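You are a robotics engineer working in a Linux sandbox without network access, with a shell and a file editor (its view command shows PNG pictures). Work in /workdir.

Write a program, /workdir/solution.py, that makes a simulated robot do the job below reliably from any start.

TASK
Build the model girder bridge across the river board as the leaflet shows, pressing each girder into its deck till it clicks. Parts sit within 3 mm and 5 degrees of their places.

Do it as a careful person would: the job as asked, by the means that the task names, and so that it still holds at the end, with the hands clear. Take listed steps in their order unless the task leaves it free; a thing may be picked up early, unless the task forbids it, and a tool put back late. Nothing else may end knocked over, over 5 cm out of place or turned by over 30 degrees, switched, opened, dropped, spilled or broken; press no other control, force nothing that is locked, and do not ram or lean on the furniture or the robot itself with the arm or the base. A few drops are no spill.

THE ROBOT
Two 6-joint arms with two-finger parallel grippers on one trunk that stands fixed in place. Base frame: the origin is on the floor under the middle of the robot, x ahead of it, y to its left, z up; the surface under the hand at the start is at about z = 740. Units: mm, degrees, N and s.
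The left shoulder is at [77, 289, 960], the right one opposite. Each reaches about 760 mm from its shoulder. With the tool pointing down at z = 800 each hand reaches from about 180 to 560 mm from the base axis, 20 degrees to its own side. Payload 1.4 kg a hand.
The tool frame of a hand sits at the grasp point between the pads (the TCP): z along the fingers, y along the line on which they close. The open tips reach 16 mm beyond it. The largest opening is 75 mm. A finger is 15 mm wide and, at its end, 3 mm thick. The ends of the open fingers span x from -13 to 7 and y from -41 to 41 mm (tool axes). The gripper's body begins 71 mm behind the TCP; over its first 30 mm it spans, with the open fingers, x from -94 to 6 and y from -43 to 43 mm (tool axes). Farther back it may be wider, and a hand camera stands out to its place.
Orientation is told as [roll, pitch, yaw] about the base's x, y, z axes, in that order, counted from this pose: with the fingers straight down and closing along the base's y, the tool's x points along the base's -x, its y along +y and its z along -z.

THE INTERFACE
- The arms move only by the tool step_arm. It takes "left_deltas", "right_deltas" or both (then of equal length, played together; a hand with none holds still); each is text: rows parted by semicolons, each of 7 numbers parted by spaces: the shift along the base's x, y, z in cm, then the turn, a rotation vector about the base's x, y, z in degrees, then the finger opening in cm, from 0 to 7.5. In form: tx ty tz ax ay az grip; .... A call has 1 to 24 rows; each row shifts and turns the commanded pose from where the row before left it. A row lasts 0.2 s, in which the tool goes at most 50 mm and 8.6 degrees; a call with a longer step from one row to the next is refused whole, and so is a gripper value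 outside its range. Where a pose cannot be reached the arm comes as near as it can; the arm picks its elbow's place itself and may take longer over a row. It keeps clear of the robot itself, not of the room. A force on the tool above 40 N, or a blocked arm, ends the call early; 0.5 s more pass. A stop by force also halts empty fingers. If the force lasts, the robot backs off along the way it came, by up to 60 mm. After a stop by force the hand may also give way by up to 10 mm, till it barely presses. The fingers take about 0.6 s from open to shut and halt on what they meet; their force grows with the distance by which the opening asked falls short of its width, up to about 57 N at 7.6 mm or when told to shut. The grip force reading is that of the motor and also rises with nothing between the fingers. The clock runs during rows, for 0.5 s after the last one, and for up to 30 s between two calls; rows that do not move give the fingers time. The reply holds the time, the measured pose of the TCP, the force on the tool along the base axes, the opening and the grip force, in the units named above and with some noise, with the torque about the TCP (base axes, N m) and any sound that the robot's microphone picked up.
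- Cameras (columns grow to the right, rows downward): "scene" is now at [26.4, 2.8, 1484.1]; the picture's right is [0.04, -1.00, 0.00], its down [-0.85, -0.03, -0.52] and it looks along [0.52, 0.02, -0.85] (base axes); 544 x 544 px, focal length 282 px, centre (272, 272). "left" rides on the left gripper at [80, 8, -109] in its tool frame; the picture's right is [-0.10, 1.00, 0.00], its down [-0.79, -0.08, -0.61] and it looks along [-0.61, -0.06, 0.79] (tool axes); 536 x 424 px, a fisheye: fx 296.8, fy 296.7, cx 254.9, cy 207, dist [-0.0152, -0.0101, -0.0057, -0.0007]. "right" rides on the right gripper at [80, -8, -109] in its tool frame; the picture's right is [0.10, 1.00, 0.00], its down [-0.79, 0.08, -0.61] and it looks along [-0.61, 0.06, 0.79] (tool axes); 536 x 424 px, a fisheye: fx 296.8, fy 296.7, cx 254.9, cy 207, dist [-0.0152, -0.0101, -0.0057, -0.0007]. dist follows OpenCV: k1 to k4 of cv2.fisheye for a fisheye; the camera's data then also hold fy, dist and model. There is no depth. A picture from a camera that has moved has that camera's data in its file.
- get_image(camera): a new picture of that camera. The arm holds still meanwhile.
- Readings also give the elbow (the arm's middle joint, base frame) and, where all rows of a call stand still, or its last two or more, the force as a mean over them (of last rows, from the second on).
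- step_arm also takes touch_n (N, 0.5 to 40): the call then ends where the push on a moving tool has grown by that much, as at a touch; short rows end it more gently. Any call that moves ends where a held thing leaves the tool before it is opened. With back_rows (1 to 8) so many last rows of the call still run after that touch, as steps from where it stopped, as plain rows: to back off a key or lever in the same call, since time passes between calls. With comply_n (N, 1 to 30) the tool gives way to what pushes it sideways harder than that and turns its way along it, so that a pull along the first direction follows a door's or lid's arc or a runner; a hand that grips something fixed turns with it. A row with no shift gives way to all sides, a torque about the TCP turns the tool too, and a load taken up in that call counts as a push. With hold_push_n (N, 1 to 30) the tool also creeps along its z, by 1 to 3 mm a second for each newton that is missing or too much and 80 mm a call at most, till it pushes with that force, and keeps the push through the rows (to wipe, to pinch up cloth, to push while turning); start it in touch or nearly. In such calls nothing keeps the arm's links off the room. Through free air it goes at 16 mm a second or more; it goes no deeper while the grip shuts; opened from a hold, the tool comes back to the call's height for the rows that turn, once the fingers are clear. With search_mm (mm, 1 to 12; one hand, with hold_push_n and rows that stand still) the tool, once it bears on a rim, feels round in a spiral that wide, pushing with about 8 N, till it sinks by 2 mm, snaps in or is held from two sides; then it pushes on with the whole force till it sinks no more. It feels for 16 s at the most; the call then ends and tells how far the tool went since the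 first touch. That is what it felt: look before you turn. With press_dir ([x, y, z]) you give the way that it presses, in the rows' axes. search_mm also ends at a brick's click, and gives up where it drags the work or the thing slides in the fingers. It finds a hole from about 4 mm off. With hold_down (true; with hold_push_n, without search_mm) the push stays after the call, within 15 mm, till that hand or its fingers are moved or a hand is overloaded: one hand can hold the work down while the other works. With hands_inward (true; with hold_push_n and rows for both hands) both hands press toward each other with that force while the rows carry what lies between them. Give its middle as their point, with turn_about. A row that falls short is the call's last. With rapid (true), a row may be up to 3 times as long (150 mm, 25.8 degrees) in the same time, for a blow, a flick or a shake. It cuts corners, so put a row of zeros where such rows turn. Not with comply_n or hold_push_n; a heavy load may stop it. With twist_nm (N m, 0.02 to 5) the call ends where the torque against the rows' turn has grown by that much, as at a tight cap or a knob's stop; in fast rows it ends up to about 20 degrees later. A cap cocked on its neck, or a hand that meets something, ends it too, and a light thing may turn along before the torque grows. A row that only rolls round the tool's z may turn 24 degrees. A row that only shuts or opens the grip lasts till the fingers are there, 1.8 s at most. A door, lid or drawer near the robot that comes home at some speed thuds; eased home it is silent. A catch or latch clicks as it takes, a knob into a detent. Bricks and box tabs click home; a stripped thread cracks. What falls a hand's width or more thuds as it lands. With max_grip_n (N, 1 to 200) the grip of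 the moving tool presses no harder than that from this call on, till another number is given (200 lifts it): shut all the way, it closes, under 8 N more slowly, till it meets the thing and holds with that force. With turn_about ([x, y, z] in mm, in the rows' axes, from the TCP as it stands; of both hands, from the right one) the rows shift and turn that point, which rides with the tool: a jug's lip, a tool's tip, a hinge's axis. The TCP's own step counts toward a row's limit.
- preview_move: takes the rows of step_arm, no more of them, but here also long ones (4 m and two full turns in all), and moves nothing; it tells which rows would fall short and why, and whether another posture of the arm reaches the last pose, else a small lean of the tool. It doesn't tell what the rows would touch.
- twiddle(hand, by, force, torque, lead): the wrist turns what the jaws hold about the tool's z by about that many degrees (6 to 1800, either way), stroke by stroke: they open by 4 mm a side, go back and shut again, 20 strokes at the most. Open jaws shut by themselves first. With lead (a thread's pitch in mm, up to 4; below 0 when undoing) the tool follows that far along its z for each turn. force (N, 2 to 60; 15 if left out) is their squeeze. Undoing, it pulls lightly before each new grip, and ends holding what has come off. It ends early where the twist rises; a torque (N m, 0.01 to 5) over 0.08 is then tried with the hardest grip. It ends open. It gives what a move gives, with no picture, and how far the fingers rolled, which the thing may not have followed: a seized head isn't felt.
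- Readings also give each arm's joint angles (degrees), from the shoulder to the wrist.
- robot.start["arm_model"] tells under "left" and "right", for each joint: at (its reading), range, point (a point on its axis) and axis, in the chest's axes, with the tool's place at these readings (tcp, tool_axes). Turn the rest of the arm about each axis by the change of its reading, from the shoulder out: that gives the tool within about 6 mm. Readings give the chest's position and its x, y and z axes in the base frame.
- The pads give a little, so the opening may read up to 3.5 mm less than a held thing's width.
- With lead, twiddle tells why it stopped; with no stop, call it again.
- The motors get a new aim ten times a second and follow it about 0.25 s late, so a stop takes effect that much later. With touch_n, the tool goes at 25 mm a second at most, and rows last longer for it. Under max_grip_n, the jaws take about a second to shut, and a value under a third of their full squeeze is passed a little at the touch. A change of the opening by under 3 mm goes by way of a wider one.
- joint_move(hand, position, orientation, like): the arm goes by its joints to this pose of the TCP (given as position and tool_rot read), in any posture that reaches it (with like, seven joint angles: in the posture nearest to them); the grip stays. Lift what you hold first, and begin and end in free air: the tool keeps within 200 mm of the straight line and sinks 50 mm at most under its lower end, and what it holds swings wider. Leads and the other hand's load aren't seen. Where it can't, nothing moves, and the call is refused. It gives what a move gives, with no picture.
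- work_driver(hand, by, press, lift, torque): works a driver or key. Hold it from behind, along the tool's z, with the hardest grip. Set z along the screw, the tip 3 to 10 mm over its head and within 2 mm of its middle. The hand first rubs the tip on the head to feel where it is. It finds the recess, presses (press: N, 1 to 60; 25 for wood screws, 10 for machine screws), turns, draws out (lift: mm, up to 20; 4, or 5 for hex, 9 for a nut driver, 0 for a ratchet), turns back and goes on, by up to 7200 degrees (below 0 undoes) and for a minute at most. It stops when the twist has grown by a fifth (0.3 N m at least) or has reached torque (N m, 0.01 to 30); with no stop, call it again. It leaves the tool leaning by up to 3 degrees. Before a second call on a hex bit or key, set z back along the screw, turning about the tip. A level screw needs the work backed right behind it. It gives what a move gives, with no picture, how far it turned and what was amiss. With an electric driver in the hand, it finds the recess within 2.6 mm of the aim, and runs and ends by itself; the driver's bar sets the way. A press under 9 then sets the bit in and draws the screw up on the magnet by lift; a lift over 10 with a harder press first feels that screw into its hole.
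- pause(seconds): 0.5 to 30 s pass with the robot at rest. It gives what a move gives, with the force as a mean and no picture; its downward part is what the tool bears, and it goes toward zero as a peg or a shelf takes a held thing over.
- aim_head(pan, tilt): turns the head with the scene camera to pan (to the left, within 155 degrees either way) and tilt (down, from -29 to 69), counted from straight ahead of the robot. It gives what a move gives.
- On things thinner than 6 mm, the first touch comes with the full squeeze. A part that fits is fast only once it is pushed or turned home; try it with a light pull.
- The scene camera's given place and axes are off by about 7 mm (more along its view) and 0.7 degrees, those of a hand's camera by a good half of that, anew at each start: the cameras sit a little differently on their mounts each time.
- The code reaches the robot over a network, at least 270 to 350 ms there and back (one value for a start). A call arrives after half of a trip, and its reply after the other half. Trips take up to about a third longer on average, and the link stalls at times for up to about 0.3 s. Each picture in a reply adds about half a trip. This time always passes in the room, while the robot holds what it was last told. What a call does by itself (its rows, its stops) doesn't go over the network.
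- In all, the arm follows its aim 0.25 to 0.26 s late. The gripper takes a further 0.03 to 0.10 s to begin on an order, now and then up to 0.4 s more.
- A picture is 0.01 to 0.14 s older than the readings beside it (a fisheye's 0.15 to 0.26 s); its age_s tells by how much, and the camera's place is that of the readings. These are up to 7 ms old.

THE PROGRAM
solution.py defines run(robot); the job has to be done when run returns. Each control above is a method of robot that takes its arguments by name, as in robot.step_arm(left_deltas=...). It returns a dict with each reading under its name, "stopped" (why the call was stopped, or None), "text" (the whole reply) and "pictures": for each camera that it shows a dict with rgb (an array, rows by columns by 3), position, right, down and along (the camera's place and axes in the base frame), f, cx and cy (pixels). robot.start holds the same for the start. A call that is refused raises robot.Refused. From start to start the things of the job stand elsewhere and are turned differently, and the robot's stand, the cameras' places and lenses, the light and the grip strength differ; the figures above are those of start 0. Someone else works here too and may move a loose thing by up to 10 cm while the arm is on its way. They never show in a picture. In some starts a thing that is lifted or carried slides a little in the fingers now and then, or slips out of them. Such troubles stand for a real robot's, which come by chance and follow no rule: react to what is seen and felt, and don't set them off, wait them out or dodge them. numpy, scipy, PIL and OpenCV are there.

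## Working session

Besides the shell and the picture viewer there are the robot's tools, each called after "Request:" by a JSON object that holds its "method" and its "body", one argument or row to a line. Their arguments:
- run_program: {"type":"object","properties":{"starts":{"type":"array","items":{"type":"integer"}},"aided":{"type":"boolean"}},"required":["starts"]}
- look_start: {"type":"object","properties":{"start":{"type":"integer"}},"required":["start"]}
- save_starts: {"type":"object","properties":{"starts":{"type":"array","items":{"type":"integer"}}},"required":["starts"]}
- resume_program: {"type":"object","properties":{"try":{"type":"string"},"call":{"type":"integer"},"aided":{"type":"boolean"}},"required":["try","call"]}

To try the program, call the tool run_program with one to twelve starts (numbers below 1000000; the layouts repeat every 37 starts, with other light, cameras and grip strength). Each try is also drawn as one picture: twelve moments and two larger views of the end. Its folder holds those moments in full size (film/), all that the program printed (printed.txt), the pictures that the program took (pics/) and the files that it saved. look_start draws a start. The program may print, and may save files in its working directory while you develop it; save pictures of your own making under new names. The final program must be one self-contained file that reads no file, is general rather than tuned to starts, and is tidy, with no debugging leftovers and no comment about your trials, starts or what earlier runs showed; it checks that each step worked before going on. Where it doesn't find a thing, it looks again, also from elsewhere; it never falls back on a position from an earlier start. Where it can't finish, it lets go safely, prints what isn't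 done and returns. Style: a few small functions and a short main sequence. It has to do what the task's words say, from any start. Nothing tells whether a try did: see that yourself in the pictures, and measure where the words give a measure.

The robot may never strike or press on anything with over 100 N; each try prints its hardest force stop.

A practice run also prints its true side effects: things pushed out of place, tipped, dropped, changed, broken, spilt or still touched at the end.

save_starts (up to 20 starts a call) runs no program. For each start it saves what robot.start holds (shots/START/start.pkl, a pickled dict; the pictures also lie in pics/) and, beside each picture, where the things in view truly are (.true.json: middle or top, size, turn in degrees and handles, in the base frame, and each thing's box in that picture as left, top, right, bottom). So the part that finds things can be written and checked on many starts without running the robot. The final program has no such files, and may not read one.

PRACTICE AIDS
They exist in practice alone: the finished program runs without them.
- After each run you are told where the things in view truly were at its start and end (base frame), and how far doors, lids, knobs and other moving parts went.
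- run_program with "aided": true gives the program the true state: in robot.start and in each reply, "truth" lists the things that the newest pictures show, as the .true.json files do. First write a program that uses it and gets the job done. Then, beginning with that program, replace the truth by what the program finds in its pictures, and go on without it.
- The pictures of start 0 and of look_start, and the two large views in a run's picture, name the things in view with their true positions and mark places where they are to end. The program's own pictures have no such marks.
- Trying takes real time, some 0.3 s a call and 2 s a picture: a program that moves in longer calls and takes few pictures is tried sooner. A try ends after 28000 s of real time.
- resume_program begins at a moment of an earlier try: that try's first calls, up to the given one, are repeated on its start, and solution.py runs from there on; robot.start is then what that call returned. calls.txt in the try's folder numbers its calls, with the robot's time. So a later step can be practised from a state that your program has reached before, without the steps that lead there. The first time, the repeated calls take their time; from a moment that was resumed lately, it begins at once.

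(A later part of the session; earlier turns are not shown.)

```bash
cd /workdir && cat src/10_geometry.py src/20_shapes.py src/50_arms.py
```

```text
"""Builds the model girder bridge.

One filter holds the places of all parts and the errors of both arms and all cameras; every picture refines it by
matching the edges of the parts' known shapes. Lengths are in mm, angles in degrees. The frame of a part has x across
the bridge, y along it and z up from the middle of its foot.
"""
import itertools
from contextlib import suppress
from functools import lru_cache

import cv2
import numpy as np
from numpy.linalg import inv, norm
from scipy.linalg import block_diag
from scipy.ndimage import gaussian_filter1d
from scipy.spatial import ConvexHull
from scipy.spatial.transform import Rotation

TABLE = 740.
SIGNS = (-1, 1)
DOWN = np.diag([-1., 1, -1])
RANDOM = np.random.default_rng(0)


class Trouble(Exception):
    """A step did not work."""


# ---------------------------------------------------------------- geometry

def spin(axes, angles):
    return Rotation.from_euler(axes, angles, degrees=True).as_matrix()


def pose(shift=(0, 0, 0), turn=np.eye(3)):
    """A pose as a 4 x 4 matrix, or a stack of them."""
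    result = np.zeros(np.broadcast_shapes(np.shape(shift)[:-1], turn.shape[:-2]) + (4, 4))
    result[..., :3, :3], result[..., :3, 3], result[..., 3, 3] = turn, shift, 1
    return result


def flat(x, y, z, yaw=0):
    return pose((x, y, z), spin('z', yaw))


def raised(place, height):
    return pose((0, 0, height)) @ place


def carry(place, points):
    return np.asarray(points, float) @ place[:3, :3].T + place[:3, 3]


def unit(vectors):
    return vectors / (norm(vectors, axis=-1, keepdims=True) + 1e-12)


def yaw_of(place):
    return np.degrees(np.arctan2(place[1, 0], place[0, 0]))


def twist(change):
    return pose(change[:3], Rotation.from_rotvec(change[3:], degrees=True).as_matrix())


def gap(start, end):
    """The shift and the rotation vector, in the outer axes, that lead from one pose to the other."""
    turn = Rotation.from_matrix(end[:3, :3] @ start[:3, :3].T).as_rotvec(degrees=True)
    return np.r_[end[:3, 3] - start[:3, 3], turn]


def backed(tool, way):
    return tool @ pose((0, 0, -way))


def grid(*values):
    return np.array(list(itertools.product(*values)), float)


def adjoint(place):
    """Turns a small motion in a frame's own axes into one about the outer origin."""
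    turn = place[:3, :3]
    return np.block([[turn, np.radians(np.cross(place[:3, 3], turn.T)).T], [np.zeros((3, 3)), turn]])


# ---------------------------------------------------------------- shapes

# Per material, measured against the table top: log red/green, log blue/green, log brightness and log texture,
# first their means and then their spreads.
MATERIALS = {
    'other': (0, 0, -.3, -3.5, .4, .4, .9, 1.2),
    'table': (0, 0, -.05, -5.5, .02, .03, .3, .6),
    'wood': (.15, -.23, -.03, -5.3, .045, .08, .3, .8),
    'grass': (-.17, -.56, -.48, -4, .04, .08, .3, .5),
    'water': (-.26, .07, -.55, -5.1, .06, .06, .35, .6),
    'sand': (.09, -.13, -.08, -4.5, .04, .07, .3, .5),
    'timber': (.21, -.31, -.5, -3.7, .08, .12, .4, .7),
    'stone': (.13, -.21, -.32, -3.5, .035, .06, .35, .55),
    'grey': (.02, .02, -.21, -4.6, .025, .035, .25, .9),
    'track': (.09, -.06, -.75, -2.1, .06, .08, .4, .5),
    'brass': (.12, -.12, -.35, -2.1, .05, .08, .4, .4),
    'hole': (.1, -.05, -1, -2.3, .25, .15, .6, .7),
    'red': (.92, -.21, -.7, -3.3, .18, .11, .4, .9),
    'black': (.03, .03, -1.1, -3.8, .12, .12, .45, .8),
}
PAINT = {name: number for number, name in enumerate(MATERIALS)}
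COLOURS = np.array(list(MATERIALS.values()), np.float32)
SHADE = np.float32([.045, -.07, -1])

# Cross sections of a finger in the tool frame: z, x of its back, y of its inner and of its outer face.
FINGER = np.array([(16, -5.1, 0, 1.1), (10, -12.1, 0, 2.6), (-12, -29.2, .4, 6.5), (-25, -40.4, 1.1, 11.9),
                   (-44, -60, 1.9, 19.7), (-54, -94, 2.3, 22.4), (-70, -94, 2.6, 23)])


class Solid:
    """A convex piece of a body."""

    def __init__(self, corners, side, top=None):
        self.corners = corners = np.array(corners, float)
        hull = ConvexHull(corners)
        self.planes = hull.equations[np.unique(hull.equations.round(4) + 0., axis=0, return_index=True)[1]]
        touch = np.abs(corners @ self.planes[:, :3].T + self.planes[:, 3]) < 1e-3
        self.edges = [corners[[i, j]] for i, j in itertools.combinations(hull.vertices, 2)
                      if (touch[i] & touch[j]).sum() > 1]
        self.paint = np.where(self.planes[:, 2] > .99, PAINT[top or side], PAINT[side])
        self.triangles = corners[hull.simplices]
        self.low, self.high = corners.min(0), corners.max(0)
        self.middle, self.radius = (self.low + self.high) / 2, norm(self.high - self.low) / 2


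def prism(outline, low, high, *paints):
    return Solid([(x, y, z) for x, y in outline for z in (low, high)], *paints)


def block(x, y, width, length, low, high, *paints):
    return prism([(x + i * width / 2, y + j * length / 2) for i in SIGNS for j in SIGNS], low, high, *paints)


def bar(start, end, width):
    side = unit(np.subtract(end, start)) @ [[0, 1], [-1, 0]] * width / 2
    return [start + side, start - side, end + side, end - side]


def ring(x, y, radius):
    return [(x + radius * np.cos(a), y + radius * np.sin(a)) for a in np.radians(np.arange(0, 360, 45))]


def peg(x, y, z, height=9):
    levels = (3, 0), (3, height - 3), (1.6, height)
    return Solid([(*point, z + rise) for radius, rise in levels for point in ring(x, y, radius)], 'timber')


def masonry(length, width, height):
    return [block(0, 0, length - 1.4, width - 2, 0, height - 3, 'stone'), block(0, 0, length, width, height - 3, height, 'grey')]


def river_shape():
    def strip(xs, sign, inner, outer, paint):
        shore = [(x, sign * y - 5.2 * np.sin(x / 20.2) * (y < 230)) for x in xs for y in (inner, outer)]
        return prism(shore, 19.99, 20.01, paint)

    cuts = np.linspace(-75, 75, 11)
    bands = (140.2, 152.5, 'sand'), (152.5, 230, 'grass')
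    return ([block(0, 0, 150, 460, 1.4, 20, 'timber', 'water')]
            + [strip(xs, sign, *band) for xs in zip(cuts, cuts[1:]) for sign in SIGNS for band in bands]
            + [peg(22 * i, 182.6 * j, 20, 10) for i in SIGNS for j in (-1, 0, 1)])


def abutment_shape():
    return masonry(76, 40, 56) + [block(0, 11.5, 74.2, 15, 56, 66, 'stone'), peg(0, -6.5, 56)]


def footing_shape():
    points = [prism([(37.3 * i, 20), (37.3 * i, -20), (58 * i, 0)], 0, 17, 'stone') for i in SIGNS]
    return masonry(76, 42, 20) + points + [peg(22 * i, 0, 20) for i in SIGNS]


def pier_shape():
    return masonry(68, 34, 36) + [peg(0, 8.7 * i, 36) for i in SIGNS]


def deck_shape():
    return ([block(0, 0, 58, 183, 0, 10, 'grey'), block(0, 0, 30.2, 178, 10, 12, 'track')]
            + [block(x, y, 5.8, 14.8, z - .01, z + .01, 'hole') for x, y, z in grid((-23.5, 23.5), (-55, 55), (0, 10))]
            + [prism(ring(0, 83.7 * j, 3.5), -.01, .01, 'hole') for j in SIGNS]
            + [block(8.7 * i, 0, 1.4, 182, 12, 15, 'brass') for i in SIGNS])


def girder_shape():
    def strut(foot, head):
        return Solid([(x, y, z) for y, z in bar((foot, 10.8), (head, 67.4), 4.4) for x in (-2, 2)], 'red')

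    struts = (78.3, 52.5), (26, 51.7), (26.3, .3)
    return ([block(0, 0, 5, 170, 8, 14, 'red'), block(0, 0, 5, 107.4, 62, 73, 'red')]
            + [block(0, 55 * i, 5, 14, 0, 8, 'red') for i in SIGNS]
            + [block(0, 42 * i, 2.7, 2.7, 73, 80, 'red') for i in SIGNS]
            + [strut(foot * i, head * i) for foot, head in struts for i in SIGNS])


def bracing_shape():
    return ([block(23.65 * i, 0, 10.7, 100, 0, 8, 'red') for i in SIGNS]
            + [prism(ring(23.6 * i, 42 * j, 2.3), 7.99, 8.01, 'hole') for i in SIGNS for j in SIGNS]
            + [block(0, y, 36.6, 5.8, 1, 7, 'red') for y in (-47.1, 0, 47.1)]
            + [prism(bar((-18.3 * i, 1.8 * j), (18.3 * i, 45.5 * j), 3), 4, 5.5, 'red') for i in SIGNS for j in SIGNS])


def rack_shape():
    rails = [block(x + 5.6 * i, 0, 5, 80, 6, 20.5, 'wood') for x in (-75, -25, 25, 75) for i in SIGNS]
    return [block(0, 0, 199, 189, 0, 6, 'wood')] + rails


def tray_shape():
    cleats = (43, 78, 7), (43, 138, 7), (-43, 46, 5), (-43, 104, 5)
    return [block(0, 0, 160, 420, 0, 6, 'wood')] + [block(x, y * i, 64, width, 6, 13, 'wood') for x, y, width in cleats for i in SIGNS]


@lru_cache
def hand_shape(opening):
    """A hand in the tool frame: twelve pieces of fingers, then the body and the camera."""
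    def corners(sign, z, back, inner, outer):
        return [(x, sign * (opening / 2 + y), z) for x in (back, 6.5) for y in (inner, outer)]

    return ([Solid(corners(sign, *a) + corners(sign, *b), 'black')
             for a, b in zip(FINGER, FINGER[1:]) for sign in SIGNS]
            + [block(x, 0, 31, 90, -86, -68, 'black') for x in (-80, -49, -18)]
            + [block(-55, 0, 82, 62, -125, -86, 'black'), block(-44, 0, 80, 94, -200, -125, 'black'),
               block(28, 0, 84, 24, -125, -105, 'black'), block(86, 0, 36, 44, -135, -98, 'black')])


def link_shapes():
    """The forearm and the wrist, roughly, in the frames of their joints."""
    cube = grid(SIGNS, SIGNS, SIGNS) * 40
    return [Solid(np.vstack([cube, cube + (245, 0, 60)]), 'other')], [block(35, 0, 140, 70, -40, 80, 'black')]


def edge_points(solids, spacing):
    """Points along all edges, and the step from each to the next."""
    points, steps = [], []
    for start, end in (edge for solid in solids for edge in solid.edges):
        count = int(norm(end - start) / spacing + .3)
        points += [start + (end - start) * (i + .5) / count for i in range(count)]
        steps += [(end - start) / max(count, 1)] * count
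    return np.array(points), np.array(steps)


def face_points(solids, count=400):
    """Random points on the outer faces: place, normal times area, and material."""
    corners = np.concatenate([solid.triangles for solid in solids])
    areas = np.cross(corners[:, 1] - corners[:, 0], corners[:, 2] - corners[:, 0]) / 2
    owners = np.repeat(solids, [len(solid.triangles) for solid in solids])
    chosen = RANDOM.choice(len(corners), count, p=norm(areas, axis=1) / norm(areas, axis=1).sum())
    points = (RANDOM.dirichlet((1, 1, 1), count)[:, None] @ corners[chosen])[:, 0]
    faces = [(solid.planes @ np.r_[point, 1]).argmax() for solid, point in zip(owners[chosen], points)]
    normals = np.array([solid.planes[face, :3] for solid, face in zip(owners[chosen], faces)])
    paint = np.array([solid.paint[face] for solid, face in zip(owners[chosen], faces)])
    outside = np.c_[points + .005 * normals, np.ones(count)].T
    free = np.min([(solid.planes @ outside).max(0) for solid in solids], 0) > 0
    return points[free], normals[free] * norm(areas, axis=1).sum() / count, paint[free]


def distance(points, solids):
    """How far points lie outside the solids, up to 30 mm."""
    result = np.full(points.shape[:-1], 30.)
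    low, high = np.min([solid.low for solid in solids], 0), np.max([solid.high for solid in solids], 0)
    near = ((points > low - 30) & (points < high + 30)).all(-1)
    if near.any():
        points = np.c_[points[near], np.ones(near.sum())].T
        result[near] = np.min([(solid.planes @ points).max(0) for solid in solids if solid.high[2] - solid.low[2] > .1], 0)
    return np.minimum(result, 30)


def hand_skin():
    """Points all over the shut hand, and how each moves as it opens."""
    sections = np.vstack([FINGER, (FINGER[2:5] + FINGER[1:4]) / 2])
    finger = np.array([(x, y, z) for z, back, inner, outer in sections
                       for x in np.linspace(back, 6.5, 2 - int(back / 13)) for y in (inner, max(outer, 3))])
    rest = hand_shape(0)[12:]
    rest = np.unique(np.vstack([edge_points(rest, 22)[0]] + [solid.corners for solid in rest]), axis=0)
    jaws = np.repeat([.5, -.5, 0], [len(finger), len(finger), len(rest)])
    return np.vstack([finger, finger * (1, -1, 1), rest]), np.outer(jaws, (0, 1, 0))


HAND_SKIN, HAND_JAWS = hand_skin()


def cast(eye, rays, bodies):
    """Where rays first meet the bodies: distance, material and the face's normal."""
    depth, paint, normal = np.full(len(rays), 1e9), np.zeros(len(rays), int), np.zeros((len(rays), 3))
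    for body in bodies:
        place = body.pose()
        origin, ways = carry(inv(place), eye), rays @ place[:3, :3]
        for solid in body.solids:
            toward = solid.middle - origin
            outside = toward @ toward - solid.radius ** 2
            near = np.flatnonzero(ways @ toward > (np.sqrt(outside) if outside > 0 else -1e9))
            if len(near):
                rate = ways[near] @ solid.planes[:, :3].T + 1e-12
                reach = -(solid.planes @ np.r_[origin, 1]) / rate
                entries = np.where(rate < 0, reach, -1e9)
                entry, face = entries.max(1), entries.argmax(1)
                hit = (entry > 0) & (entry < np.where(rate > 0, reach, 1e9).min(1)) & (entry < depth[near])
                near, face = near[hit], face[hit]
                depth[near], paint[near] = entry[hit], solid.paint[face]
                normal[near] = solid.planes[face, :3] @ place[:3, :3].T
    return depth, paint, normal


# ---------------------------------------------------------------- the arms

AXES = 'zyyyzx'
LINKS = (0, 0, 0), (20, 0, 0), (0, 0, 264), (245, 0, 60), (74, 0, 0), (0, 0, 0)
FLANGE = pose((166.3, 0, -44), spin('y', 90))
LIMITS = np.array([(-140, -80, -58, -83, -83, -113), (140, 110, 83, 83, 83, 113)])
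STIFFNESS = np.array([5, 7, 7, .26, .27, .2]) * 1000
WOBBLE = np.array([.15, .2, .2, .35, .35, .35])


@lru_cache(64)
def chain(*joints):
    """The frames of the joints and of the tool, counted from the arm's foot."""
    frames = [np.eye(4)]
    for axis, link, angle in zip(AXES, LINKS, joints):
        frames.append(frames[-1] @ pose(link, spin(axis, angle)))
    return frames[1:] + [frames[-1] @ FLANGE]


def solve(tools):
    """The joint angles for tool poses counted from the arm's foot. Out of reach, the elbow is straight."""
    row_x, row_y, row_z, _ = np.moveaxis(tools @ inv(FLANGE), (-2, -1), (0, 1))
    pan = np.arctan2(row_y[3], row_x[3])
    ahead, aside = np.cos(pan) * row_x + np.sin(pan) * row_y, np.cos(pan) * row_y - np.sin(pan) * row_x
    pitch = np.arctan2(-row_z[0], ahead[0])
    out, up = ahead[3] - 20 - 74 * np.cos(pitch), row_z[3] + 74 * np.sin(pitch)
    upper, fore = 264, np.hypot(245, 60)
    bend = np.arccos(np.clip((out ** 2 + up ** 2 - upper ** 2 - fore ** 2) / (2 * upper * fore), -1, 1))
    shoulder = np.arctan2(out, up) - np.arctan2(fore * np.sin(bend), upper + fore * np.cos(bend))
    elbow = bend - np.arctan2(245, 60)
    wrist = pitch - shoulder - elbow, np.arcsin(np.clip(aside[0], -1, 1)), np.arctan2(-aside[2], aside[1])
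    return np.degrees(np.stack([pan, shoulder, elbow, *wrist], -1))


def feasible(joints):
    """Joint angles within what the arm can do. An elbow that is too straight is bent so that the hand only falls short."""
    excess = np.maximum(LIMITS[0, 2] - 3 - joints[..., 2:3], 0)
    return np.clip(joints + excess * (0, -.49, 1, -.51, 0, 0), LIMITS[0] - 3, LIMITS[1] + 3)


def stride(start, end, pace):
    """How many rows it takes from one pose to the other, at so many mm a row."""
    return (norm(gap(start, end).reshape(2, 3), axis=1) / (pace, 7.6)).max()


def clearance(points, bodies):
    """How far each set of points keeps from the table and from the bodies, up to 30 mm."""
    result = np.minimum(points[..., 2] - TABLE, 30)
    for body in bodies:
        result = np.minimum(result, distance(carry(inv(body.pose()), points), body.solids))
    return result.min(-1)


def load_points(tools, points):
    return points @ tools[:, :3, :3].mT + tools[:, None, :3, 3]


def hand_points(tools, opening):
    """Points all over the hand, for each of the tool poses."""
    return load_points(tools, HAND_SKIN + HAND_JAWS * np.reshape(opening, (-1, 1, 1)))


def hand_room(tools, opening, bodies):
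    """The clearance of the hand in each pose. Girders could pass between its points, so theirs are tried as well."""
    girders = np.vstack([np.zeros(3)] + [carry(body.pose(), body.points[::11]) for body in bodies if body.name == 'girder'])
    inside = distance((girders - tools[:, None, :3, 3]) @ tools[:, :3, :3], hand_shape(0)[12:]).min(1)
    return np.minimum(inside, clearance(hand_points(tools, opening), bodies))


class Arm(Frame):
    """The true pose of a hand: the joint readings plus the errors of the arm's mount and of its joints."""

    def __init__(self, world, robot, name, side):
        self.robot, self.name, self.side = robot, name, side
        self.foot = pose((60, 300 * side, 960))
        mount = Frame(world, None, self.foot, (4, 4, 4, 1.2, 1.2, 1.2))
        super().__init__(world, mount, np.zeros(18), np.r_[[2] * 6, WOBBLE, [.6] * 6])
        self.hand = Body(world, 'hand', hand_shape(75), self)
        self.links = [Body(world, 'link', solids, self) for solids in link_shapes()]
        self.joints = self.held = self.other = None
        self.read(robot.start)
        self.rest, self.opening = self.joints, 75
        self.bracket = inv(self.foot @ chain(*self.joints)[-1]) @ camera_pose(robot.start['pictures'][name])
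        self.camera = Camera(world, self, self.bracket, (3, 3, 4, .4, .4, .4))

    @staticmethod
    def blend(joints):
        """How the unknowns add up to each joint's error: a fixed part, a wandering one and one that goes with the roll."""
        roll = np.radians(joints[5])
        return np.hstack([np.eye(6), np.eye(6), np.kron([np.sin(roll), np.cos(roll)], np.eye(6)[:, 3:])])

    def frames(self):
        return self.parent.pose() @ chain(*self.joints + self.blend(self.joints) @ self.local)

    def pose(self):
        return self.frames()[-1]

    def screws(self):
        return np.array([adjoint(frame)[:, 3 + 'xyz'.index(axis)] for frame, axis in zip(self.frames(), AXES)]).T

    def motions(self):
        return self.screws() @ self.blend(self.joints)

    def correct(self, change):
        self.local = self.local + change

    def note(self, reading):
        """Takes in a read tool pose. The farther the joints have gone, the less of their wandering is known."""
        joints = solve(inv(self.foot) @ reading)
        if self.joints is not None:
            travel = np.abs(joints - self.joints)
            kept, slot, cov = np.exp(-(travel + travel.mean()) / 20), self.slot[6:12], self.world.cov
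            self.local = self.local * np.r_[np.ones(6), kept, np.ones(6)]
            cov[slot] *= kept[:, None]
            cov[:, slot] *= kept
            cov[slot, slot] += (1 - kept ** 2) * WOBBLE ** 2
        self.joints = joints

    def read(self, reply):
        self.note(pose(reply[self.name + '_position'], spin('xyz', reply[self.name + '_tool_rot']) @ DOWN))
        self.width, self.force = reply[self.name + '_grip_width'], np.array(reply[self.name + '_ft_force'])
        self.hand.solids, frames = hand_shape(round(self.width)), chain(*self.joints)
        for link, frame in zip(self.links, frames[2:]):
            link.local = inv(frames[-1]) @ frame

    def joints_for(self, tools):
        """The joint readings at which the tool truly has these poses."""
        joints = solve(inv(self.parent.pose()) @ tools)
        roll = np.radians(joints[..., 5:])
        fixed, wandering, sine, cosine = np.split(self.local, (6, 12, 15))
        return joints - fixed - wandering - np.sin(roll) * np.r_[0, 0, 0, sine] - np.cos(roll) * np.r_[0, 0, 0, cosine]

    def margin(self, tools):
        joints = self.joints_for(tools)
        return np.minimum(joints - LIMITS[0], LIMITS[1] - joints).min(-1)

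    def rows(self, tools):
        rows = [np.r_[gap(a, b), self.opening] / (10, 10, 10, 1, 1, 1, 10) for a, b in zip(tools, tools[1:])]
        return {self.name + '_deltas': ';'.join(' '.join(f'{value:.4f}' for value in row) for row in rows)}

    def play(self, way, **options):
        """Sends the command along a list of joint angles."""
        tools, way = [chain(*self.rest)[-1]], feasible(np.array(way))
        for start, end in zip([self.rest, *way], [*way, way[-1]]):
            count = int(stride(tools[-1], chain(*end)[-1], 45)) + 1
            tools += [chain(*joints)[-1] for joints in np.linspace(start, end, count + 1)[1:]]
        self.rest = way[-1]
        for first in range(0, len(tools) - 1, 24):
            reply = self.robot.step_arm(**self.rows(tools[first:first + 25]), **options)
            self.world.read(reply)
            if reply['stopped'] or 'out of reach' in reply['text']:
                self.rest = self.joints
                raise Trouble(f'the {self.name} arm was {reply["stopped"] or "sent out of reach"}')

    def way(self, goal, count, arch=(0, 0, 0)):
        """Joint angles that ease from the present command to the goal, in an arch that keeps off the robot's body."""
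        phase = np.pi * np.arange(count + 1)[:, None] / count
        joints = self.rest + (goal - self.rest) * (1 - np.cos(phase)) / 2
        tools = pose(np.sin(phase) * arch) @ np.array([chain(*each)[-1] for each in joints])
        tools[:, 0, 3] = np.maximum(tools[:, 0, 3], min(*tools[[0, -1], 0, 3], 340))
        return feasible(solve(tools[1:]))

    def go(self, goal, arch=(0, 0, 0), pace=40):
        goal = feasible(goal)
        tools = [chain(*joints)[-1] for joints in self.way(goal, 20, arch)]
        self.play(self.way(goal, int(21 * max(stride(a, b, pace) for a, b in zip(tools, tools[1:]))) + 1, arch))

    def reach(self, tool):
        """A short move that allows for the lag that the arm now has behind its command."""
        self.go(self.joints_for(tool) + self.rest - self.joints, pace=20)

    def relax(self):
        """Takes the command back to where the arm is, so that it presses no more."""
        self.go(self.joints, pace=20)
        self.rest = self.joints

    def arrive(self):
        """Counts further moves from where the arm has come to rest. A wrist that was held up is first relaxed."""
        if np.abs(self.rest - self.joints)[3:].max() > 3.5:
            self.relax()
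        self.rest = self.joints

    def feel(self):
        """Makes sure that the hand is free: the large joints bear no more than their friction."""
        if np.abs(self.strain(self.pose()[:3, 3], self.force)[:3]).max() > .65:
            raise Trouble(f'the {self.name} hand bears on something')

    def move(self, tool, within=2):
        """A short move through free air, repeated against sag and friction till the fingertips are there."""
        for _ in range(4):
            self.reach(tool)
            self.feel()
            miss = gap(self.pose(), tool)
            if norm(miss[:3]) + .7 * norm(miss[3:]) < within:
                break
        self.arrive()

    def slide(self, tool):
        """A straight move through free air."""
        start, change = self.pose(), gap(self.pose(), tool)
        count = int(norm(change[:3]) / 12) + 1
        tools = [pose(start[:3, 3] + change[:3] * share, twist(change * share)[:3, :3] @ start[:3, :3])
                 for share in np.arange(1, count + 1) / count]
        self.play(self.joints_for(np.array(tools)) + self.rest - self.joints)
        self.feel()
        self.arrive()

    def obstacles(self):
        return self.world.obstacles() + [body for body in self.world.bodies() if body.parent is self.other]

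    def lack(self, way):
        """By how much the hand and its load come nearer to things along a way than they should."""
        others, share, errors = self.obstacles(), np.linspace(0, 1, len(way)), self.blend(way[-1]) @ self.local
        load = carry(self.held.local, self.held.points[::3]) if self.held else np.zeros((1, 3))
        tools = self.parent.pose() @ np.array([chain(*joints + errors)[-1] for joints in way])
        rooms = np.minimum(hand_room(tools, max(self.width, self.opening), others), clearance(load_points(tools, load), others))
        wanted = np.minimum(22, np.minimum(rooms[0] + 80 * share, rooms[-1] + 80 - 80 * share))
        return (wanted - rooms).max()

    def passes(self, way):
        """Asks the robot whether it could follow a way."""
        tools = [chain(*joints)[-1] for joints in [self.rest, *way]]
        return 'fall short' not in self.robot.preview_move(**self.rows(tools))['text']

    def arches(self, goal, lowest):
        """The arches toward a goal, the best first: the small ones that clear everything, then those that nearly do."""
        arches = grid((0, -50, -120, 60), (0, 90 * self.side), (0, 30, 60, 100, 150, 210))
        narrow = []
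        for arch in arches[np.argsort(norm(arches, axis=1))] + (0, 0, lowest):
            narrow.append((self.lack(self.way(goal, 32, arch)), *arch))
            if narrow[-1][0] < 4:
                yield narrow.pop()[1:]
        yield from (arch for lack, *arch in sorted(narrow) if lack < 25)

    def swing(self, *tools):
        """A long move to the first of the poses to which there is a clear way."""
        for tool in tools:
            goal = feasible(self.joints_for(tool))
            for arch in itertools.islice(self.arches(goal, min(norm(gap(self.pose(), tool)[:3]) / 6, 40)), 6):
                if self.passes(self.way(goal, 24, arch)):
                    self.go(goal, arch)
                    self.arrive()
                    return
        raise Trouble(f'the {self.name} arm finds no way')

    def grip(self, opening, force=200):
        self.opening = min(opening, 75)
        self.play([self.rest] * 4, max_grip_n=force)

    def grips(self, part, grasp):
        width = part.kind.widths[grasp]
        return max(width - 5, 1) < self.width < width + 3

    def holds(self):
        return bool(self.held) and self.grips(self.held, self.held.grasp)

    def strain(self, point, force):
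        """How far the joints give way under a force that the hand exerts at a point."""
        screws = self.screws()
        return (np.degrees(screws[:3].T) + np.cross(screws[3:].T, point)) @ force / STIFFNESS
```

```bash
cd /workdir && cat src/60_site.py src/70_plan.py src/80_skills.py
```

```text
# ---------------------------------------------------------------- the parts and how they can be held

PAD = np.array([-2, 0, 8])
ACROSS, ALONG, UPRIGHT = spin('z', 90), np.eye(3), spin('x', 90)
SIDES = pose(turn=spin('xy', [(0, 0), (90, 0), (-90, 0), (0, 90), (0, -90), (180, 0)]))
BOARDS = 'river board', 'rack', 'tray'
MASONRY = 'abutment', 'footing', 'pier'


def tipped(axis, rise, angles=(90,)):
    return [pose((0, 0, rise), spin(axis, angle * sign)) for angle in angles for sign in SIGNS]


def peg_pinches(x, y, z, cost=6):
    return [((x, y, z + 12.5), spin('z', yaw), 6, cost) for yaw in range(0, 180, 30)]


def pinches(closing, width, cost, xs, ys, zs):
    """Places for the pads: the point between them, the turn that takes y to their line, the width and a cost."""
    return [(point, closing, width, cost + norm(point[:2]) / 30) for point in grid(xs, ys, zs)]


def clashes(grasps, skin):
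    """For each two grasps: a cost that grows as the gap between the pieces of the hands narrows, as they come and go."""
    ways = unit(np.delete(grid(*[range(-2, 3)] * 3), 62, 0)).astype(np.float32)
    pieces = HAND_SKIN[:, 2] >= -44, (HAND_SKIN[:, 2] <= -44) & (HAND_SKIN[:, 0] < 7), (HAND_SKIN[:, 2] < -90) & (HAND_SKIN[:, 0] > -15)
    sweep = np.maximum(-50 * grasps[:, :3, 2] @ ways.T, 0)
    reaches = [((skin[:, piece] @ ways.T).max(1) + sweep).astype(np.float32) for piece in pieces]
    room = -np.max([(one[:, None] + other[:, ::-1]).min(-1) for one in reaches for other in reaches], 0)
    return np.where(room > 8, np.maximum(22 - room, 0) / 2, np.inf)


class Kind:
    """A sort of part: its shape, how it can lie, how deep it goes onto its seat and all the ways to hold it."""

    def __init__(self, name, solids, depth, firm, loose=(), tumbles=(), turns=(0, 180)):
        self.name, self.solids, self.depth, self.tumbles, self.turns = name, solids, depth, tumbles, turns
        self.squeeze = 200 if name == 'girder' else 22
        self.level = TABLE + (0 if name in BOARDS else 10 if name in ('deck', 'bracing') else 3)
        angles = grid(range(0, 360, 10), (0, 180))
        every = [*firm, *loose]
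        tools = np.vstack([pose(point, closing @ spin('yz', angles)) @ pose(-PAD) for point, closing, *_ in every])
        widths, costs = np.repeat([pinch[2:] for pinch in every], len(angles), axis=0).T
        openings = np.minimum(widths + (9 if name in ('deck', 'bracing') else 14), 75)
        skin, points = hand_points(tools, openings), edge_points(solids, 5)[0]
        room = distance(skin, solids).min(1)
        for opening in set(openings):
            some = (room > .7) & (openings == opening)
            room[some] = np.minimum(room[some], distance(load_points(inv(tools[some]), points), hand_shape(opening)).min(1, initial=30))
        free, costs = room > .7, costs + 4 * np.maximum(3 - room, 0)
        self.grasps, self.widths, self.openings, self.costs = tools[free], widths[free], openings[free], costs[free]
        self.firm, self.doubts = np.flatnonzero(free) < len(firm) * len(angles), np.zeros((2, free.sum()))
        self.clash = clashes(self.grasps, skin[free])
        sizes = np.ptp(load_points(SIDES, points), axis=1)
        self.sides = SIDES[sizes[:, 2] < 2.3 * sizes[:, :2].min(1)]

    def nearest(self, tool, width):
        """The grasp of a width that is most like a tool pose."""
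        unlike = norm((self.grasps - tool) * (40, 40, 40, 1), axis=(1, 2))
        return np.where(self.widths == width, unlike, np.inf).argmin()


def kit():
    """The kinds of things, by name."""
    kinds = [
        Kind('river board', river_shape(), 0, peg_pinches(-22, 0, 20),
             pinches(spin('y', -15) @ ACROSS, 0, 0, [-88], [0], [18])),
        Kind('rack', rack_shape(), 0, pinches(ACROSS, 16.5, 0, (-75, -25, 25, 75), [0], [20])),
        Kind('tray', tray_shape(), 0, pinches(ALONG, 7, 0, [43], (-78, 78), [16])),
        Kind('abutment', abutment_shape(), 10, pinches(ALONG, 40, 0, (-22, 0, 22), [0], [42]),
             pinches(UPRIGHT, 56, 1, (-24, 24), [-10], [28]) + pinches(UPRIGHT, 66, 1, (-24, 24), [13], [33])
             + peg_pinches(0, -8, 56.5) + peg_pinches(0, -8, 57.4, 12), tipped('x', 20), [0]),
        Kind('footing', footing_shape(), 10, pinches(ALONG, 42, 0, (-20, 0, 20), [0], [15]),
             peg_pinches(-22, 0, 20) + peg_pinches(22, 0, 20)),
        Kind('pier', pier_shape(), 9, pinches(ALONG, 34, 0, (-18, 0, 18), [0], [25]),
             pinches(UPRIGHT, 36, 1, (-22, 22), [0], [18]) + peg_pinches(0, -8.7, 36) + peg_pinches(0, 8.7, 36),
             tipped('x', 17)),
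        Kind('deck', deck_shape(), 9, pinches(ACROSS, 58, 0, [0], (-55, -15, 15, 55), [12.5])),
        Kind('girder', girder_shape(), 8,
             pinches(ACROSS, 5, 0, [0], (-47, -24, 0, 24, 47), [67]) + pinches(UPRIGHT, 11, 8, [0], (-26, 26), [67.5]),
             pinches(ACROSS, 4.4, 2, [0], (-62, 62), [47]) + pinches(UPRIGHT, 65, 1, (-9.5, 9.5), (-20, 20), [40.5]),
             tipped('y', 2.5, (20, 45, 68, 90))),
        Kind('bracing', bracing_shape(), 8, pinches(ACROSS, 58, 0, [0], (-14, 0, 14), [11])
             + pinches(ALONG, 5.8, 6, [0], [0], [11]) + pinches(ACROSS, 9, 8, (-23.6, 23.6), (-24, 24), [11]))]
    return {kind.name: kind for kind in kinds}


class Part(Body):
    def __init__(self, world, kind):
        super().__init__(world, kind.name, kind.solids)
        self.kind, self.seated, self.clicked = kind, False, False
        self.grasp = self.tried = self.home = None

    def holder(self):
        return self.parent if isinstance(self.parent, Arm) else None

    def doubt_grasp(self):
        """Makes the grasp last tried, and those from about the same direction, less likely to be chosen."""
        if self.tried:
            side, grasp = self.tried
            self.kind.doubts[side] += 3 * (self.kind.grasps[:, :3, 2] @ self.kind.grasps[grasp, :3, 2] > .95)

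    def group(self):
        """The part with all that rides on it."""
        return [self] + [body for body in self.world.bodies() if body.parent is self]


class Site(World):
    """The robot and the kit on the table."""

    def __init__(self, robot):
        super().__init__()
        self.robot, self.mishaps = robot, 0
        self.arms = [Arm(self, robot, 'right', -1), Arm(self, robot, 'left', 1)]
        self.arms[1].other, self.arms[0].other = self.arms
        self.head = Camera(self, Frame(self, None, np.eye(4), np.zeros(6)), np.eye(4), (5, 5, 8, .5, .5, .5))
        counts = {'abutment': 2, 'deck': 2, 'girder': 4, 'bracing': 2}
        self.parts = {name: [Part(self, kind) for _ in range(counts.get(name, 1))] for name, kind in kit().items()}
        self.river, self.rack, self.tray = (self.parts[name][0] for name in BOARDS)
        self.stand = Body(self, 'stand', [block(0, 0, 342, 860, 790, 893, 'black')]
                          + [block(60, 300 * side, 130, 130, 890, 990, 'black') for side in SIGNS])
        self.leaflet = Body(self, 'leaflet', [block(220, 0, 200, 460, 0, 300, 'other')])
        self.leaflet.local, self.part = flat(700, 0, TABLE), self.river

    def read(self, reply):
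        self.part.clicked |= self.part.name == 'girder' and ('snap' in reply['text'] or 'click' in reply['text'])
        for arm in self.arms:
            arm.read(reply)

    def arm_at(self, y):
        return self.arms[int(y > 0)]

    def obstacles(self, *but):
        resting = [body for body in self.bodies() if not isinstance(body.parent, Arm) and body not in but]
        return resting + [self.stand, self.leaflet]
# ---------------------------------------------------------------- planning

def hold_costs(site, part, places, back=50):
    """The cost of holding a part, for each arm, each of the places and each grasp."""
    tools = places[:, None] @ part.kind.grasps
    costs = np.array([effort(arm, tools, back) for arm in site.arms])
    costs += np.maximum(TABLE + 105 - (tools @ site.arms[0].bracket)[..., 2, 3], 0) / 8
    able = costs.min(0) < np.inf
    openings = np.broadcast_to(part.kind.openings, able.shape)[able]
    for way in 0, 40:
        room = hand_room(backed(tools[able], way), openings, site.obstacles(part))
        costs[:, able] += np.where(room > -3, 5 * np.exp(-np.abs(room) / 4) - 10 * np.minimum(room, 0), np.inf)
    return costs


def meeting_costs(site, part, places):
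    """The same for a handover, where each wrist should keep to its own side."""
    wrists = backed(places[:, None] @ part.kind.grasps, 170)[..., 1, 3]
    return hold_costs(site, part, places) + [np.maximum(90 - arm.side * wrists, 0) / 8 for arm in site.arms]


class Route:
    """The best ways to bring a part to its seat: straight, by a rest on the water, or from hand to hand.

    For each arm and grasp, `options` has the cost of the remaining way by each stop, and `onward` the least of them.
    """

    def __init__(self, site, part, base, seat):
        kind, river = part.kind, site.river.pose()
        seats = np.array([seat @ flat(0, 0, 0, turn) for turn in kind.turns])
        rests = np.array([flat(-20, y, 20, yaw) for y, yaw in grid((-90, 90), range(0, 360, 30))])[:24 * (kind.name in MASONRY)]
        turns = grid((0, -90, 90), range(0, 360, 30))
        meetings = pose((max(river[0, 3] - 150, 340), 0, 890), spin('yz', turns)) @ pose(-part.points.mean(0))
        self.stops = [(what, place) for what, places in (('seat', seats), ('rest', rests), ('meeting', meetings)) for place in places]
        seat = hold_costs(site, part, base.pose() @ seats, 25) + np.where(kind.firm, kind.doubts[:, None], np.inf)
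        rest = hold_costs(site, part, river @ rests)
        meeting = meeting_costs(site, part, meetings) + np.abs(turns[:, :1]) / 30
        self.onward = seat.min(1) + kind.costs
        for _ in range(2):
            retake = (rest + self.onward[:, None]).min((0, 2))[:, None]
            takeover = [[(kind.clash[:, cost < np.inf] + cost[cost < np.inf]).min(1, initial=np.inf) for cost in costs]
                        for costs in (meeting + self.onward[:, None])[::-1]]
            self.options = np.hstack([seat, rest + retake + 10, meeting + takeover + 12])
            self.onward = self.options.min(1) + kind.costs + kind.doubts
# ---------------------------------------------------------------- taking and placing

def check(site, eyes, *parts, wary=False, lenient=False):
    """Brings the places of the parts up to date by the given hands' cameras.

    If wary, it also looks round for loose parts. If lenient, they may be out of sight.
    """
    if any(arm.held and not arm.holds() for arm in site.arms):
        raise Trouble(f'the {site.part.name} slipped out of the fingers')
    views = [look(arm) for arm in eyes]
    for part in parts:
        before = part.pose()
        seen = [wary and not part.parent and find(site, view, part, middle_of(part), 110) or see(site, view, part)
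                for view in views]
        moved = norm(gap(before, part.pose())[:3]) > 20 and not part.holder()
        if moved or not (any(seen) or lenient or part.seated or part.parent is site.rack):
            raise Trouble(f'the {part.name} is not where it was')


def watch(part):
    """Brings the free hand to where its camera sees the held part from the side."""
    return gaze(part.parent.other, middle_of(part), 250, 30, held=part)


def cheapest(site, part, costs):
    """The arm and the grasp with the least cost."""
    if costs.min() == np.inf:
        raise Trouble(f'the {part.name} cannot be reached')
    side, grasp = part.tried = np.unravel_index(costs.argmin(), costs.shape)
    return site.arms[side], grasp


def guide(site, arm, part, grasp):
    """Guides the open hand onto a part by eye."""
    def tool(way):
        return backed(part.pose() @ part.kind.grasps[grasp], way)

    make_way(arm)
    arm.opening = part.kind.openings[grasp]
    arm.swing(tool(50))
    aims = [site.rack, part] if part.parent is site.rack else [part]
    check(site, [arm], *aims, wary=True)
    for way in 22, 0:
        arm.move(tool(way))
        check(site, [arm], *aims, lenient=not way or bool(part.parent))
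    arm.move(tool(0))


def pinch(site, arm, part, grasp):
    guide(site, arm, part, grasp)
    arm.grip(0, part.kind.squeeze)
    if not arm.grips(part, grasp):
        raise Trouble(f'the fingers missed the {part.name}')


def let_go(arm):
    """Opens the hand and draws it back."""
    arm.relax()
    arm.held = None
    arm.grip(arm.width + 16)
    tools = [backed(arm.pose(), way) for way in (55, 45, 35, 27)]
    arm.slide(next((tool for tool in tools if arm.margin(tool) > 0), tools[-1]))


def pick(site, part, costs):
    """Takes a part from where it lies, or from the other hand."""
    arm, grasp = cheapest(site, part, costs)
    pinch(site, arm, part, grasp)
    part.attach(arm, 1.5)
    arm.held, part.grasp = part, grasp
    if arm.other.held:
        let_go(arm.other)
    else:
        arm.slide(raised(arm.pose(), 28))
    if part.name != 'girder':
        check(site, [arm], part)


class Landing:
    """The setting down of a held part onto a place on a base."""

    def __init__(self, site, part, base, place, depth):
        self.site, self.part, self.base, self.place, self.depth = site, part, base, place, depth
        self.arm, self.eyes, self.aim = part.parent, [part.parent], np.zeros(2)

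    def tool(self, height, aside=(0, 0), tilt=(0, 0)):
        return self.base.pose() @ self.place @ pose((*self.aim + aside, height), spin('xy', tilt)) @ inv(self.part.local)

    def pushing(self, tool, force):
        """The command under which the part, at this tool pose, presses down with a force."""
        return self.arm.joints_for(tool) + self.arm.strain((tool @ self.part.local)[:3, 3], (0, 0, -force))

    def miss(self, eyes):
        """Looks how far the part is off its place."""
        check(self.site, eyes, *dict.fromkeys([self.site.river, self.base, self.part]))
        return gap(np.eye(4), inv(self.base.pose() @ self.place) @ self.part.pose())

    def approach(self):
        make_way(self.arm)
        self.arm.swing(self.tool(self.depth + 22))
        if self.part.name not in MASONRY:
            self.eyes.insert(0, watch(self.part))
        check(self.site, self.eyes[:1], self.site.river, self.part, wary=True)

    def hover(self, height, *slant):
        self.arm.slide(self.tool(height + 8, *slant))
        self.miss(self.eyes)
        tool = self.tool(0)[None]
        if min(self.arm.margin(tool), hand_room(tool, self.arm.width, self.site.obstacles())) < -5:
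            raise Trouble(f'the {self.part.name} has turned in the fingers')
        for above in 4.5, 2, 0:
            self.arm.move(self.tool(height + above, *slant), 99)

    def lower(self):
        self.hover(self.depth + 1.5)
        self.arm.go(self.arm.joints_for(self.tool(-4)), pace=3)

    def feed(self, side):
        """Lowers a girder lightly: straight, or tilted to a side and drawn along till its tabs catch in their slots."""
        side = max(side, -side, key=lambda sign: min(self.arm.margin(self.tool(self.depth + 12, tilt=(0, 5 * sign))), 5))
        ahead = abs(side) * np.sign(self.part.local[2, 1])
        drag, tilt = 2 * np.array([side, ahead]), np.array([-2.5 * ahead, 5 * side])
        low = self.depth + 2.4 * abs(side)
        self.hover(low + 1.5, -drag, tilt)
        tools = (self.tool(low, -drag, tilt), self.tool(low - 1, 1.5 * drag, tilt),
                 self.tool(self.depth - 2, 1.5 * drag, tilt * (0, 1)), self.tool(self.depth - 3))
        keys = [self.arm.rest] + [self.pushing(tool, 1.7) for tool in tools]
        self.arm.play(np.vstack([np.linspace(a, b, 4 + 2 * abs(side))[1:] for a, b in zip(keys, keys[1:])]))

    def press(self):
        """Presses a girder down, harder and harder, till it clicks or is seen to be all the way down."""
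        self.aim = np.zeros(2)
        for force in 3, 7, 14:
            if not self.part.clicked:
                self.arm.go(self.pushing(self.tool(0), force), pace=5)
        self.part.clicked = self.part.clicked or self.miss(self.eyes[:1])[2] < 1.8

    def settle(self, attempt):
        """One try at getting the part all the way down. A miss shifts the aim of the next."""
        girder = self.part.name == 'girder'
        side = (0, 1, 0, -1)[attempt % 4] * girder
        self.feed(side) if girder else self.lower()
        miss = np.zeros(6) if self.part.clicked else self.miss(self.eyes[:1])
        if girder and miss[2] < self.depth - .5:
            self.press()
        elif not side:
            self.aim = np.clip(.6 * (self.aim - miss[:2]), -1.5, 1.5)
        self.arm.relax()
        return self.part.clicked if girder else miss[2] < 2.5

    def release(self):
        """Lets go, and makes sure that the part has stayed behind."""
        arm, part, hold = self.arm, self.part, self.part.local
        part.attach(self.site.river, 1)
        let_go(arm)
        try:
            self.miss(self.eyes[:1])
        except Trouble:
            arm.grip(0, part.kind.squeeze)
            if arm.grips(part, part.grasp):
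                arm.held = part
                part.attach(arm, 3, hold)
            raise


def set_down(site, part, base, place, depth):
    landing = Landing(site, part, base, place, depth)
    landing.approach()
    if not any(landing.settle(attempt) for attempt in range(10)):
        raise Trouble(f'the {part.name} does not go onto its place')
    landing.release()


def hand_over(site, part, route, place):
    giver = part.parent
    make_way(giver)
    giver.swing(place @ inv(part.local))
    check(site, [watch(part)], part)
    costs = meeting_costs(site, part, part.pose()[None])[:, 0] + route.onward + part.kind.clash[part.grasp]
    costs[site.arms.index(giver)] = np.inf
    pick(site, part, costs)


def filled(site, name, base, seat):
    """Whether a part sits right on a seat. If so, it counts as built in from now on."""
    for part in site.parts[name]:
        for turn in part.kind.turns:
            place = base.pose() @ seat @ flat(0, 0, 0, turn)
            miss = gap(place, part.pose())
            near = norm(miss[:2]) < 4.5 and abs(miss[2]) < 2.7 + 3 * part.clicked and norm(miss[3:]) < 4
            if near and part.known and not part.holder() and (part.clicked or name != 'girder'):
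                part.attach(site.river, .3, inv(site.river.pose()) @ place)
                part.seated = True
                return True
    return False


def install(site, name, base, seat):
    """Brings the handiest part of a kind to a seat on a base."""
    def pick_costs(part):
        return hold_costs(site, part, part.pose()[None])[:, 0] + route.onward

    if not any(arm.held for arm in site.arms):
        search(site, site.parts[name])
    if filled(site, name, base, seat):
        return
    parts = [part for part in site.parts[name] if part.known and not (part.seated or part.clicked)]
    if not parts:
        raise Trouble(f'no {name} was found')
    route = Route(site, parts[0], base, seat)
    site.part = part = min(parts, key=lambda part: -1 if part.holder() else pick_costs(part).min())
    if part.parent is site.rack and pick_costs(part).min() > route.onward.min() + 35:
        shift(site, site.rack, max(site.rack.pose()[0, 3] - 28, 400))
        site.part = part
    for _ in range(5):
        if not part.holder():
            pick(site, part, pick_costs(part))
        part.grasp = part.kind.nearest(inv(part.local), part.kind.widths[part.grasp])
        stop, place = route.stops[route.options[site.arms.index(part.parent), :, part.grasp].argmin()]
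        if stop == 'meeting':
            hand_over(site, part, route, place)
        elif stop == 'rest':
            set_down(site, part, site.river, place, 0)
            part.attach(None, 1)
        else:
            set_down(site, part, base, place, part.kind.depth)
            break
    if not filled(site, name, base, seat):
        raise Trouble(f'the {name} does not sit right')
```

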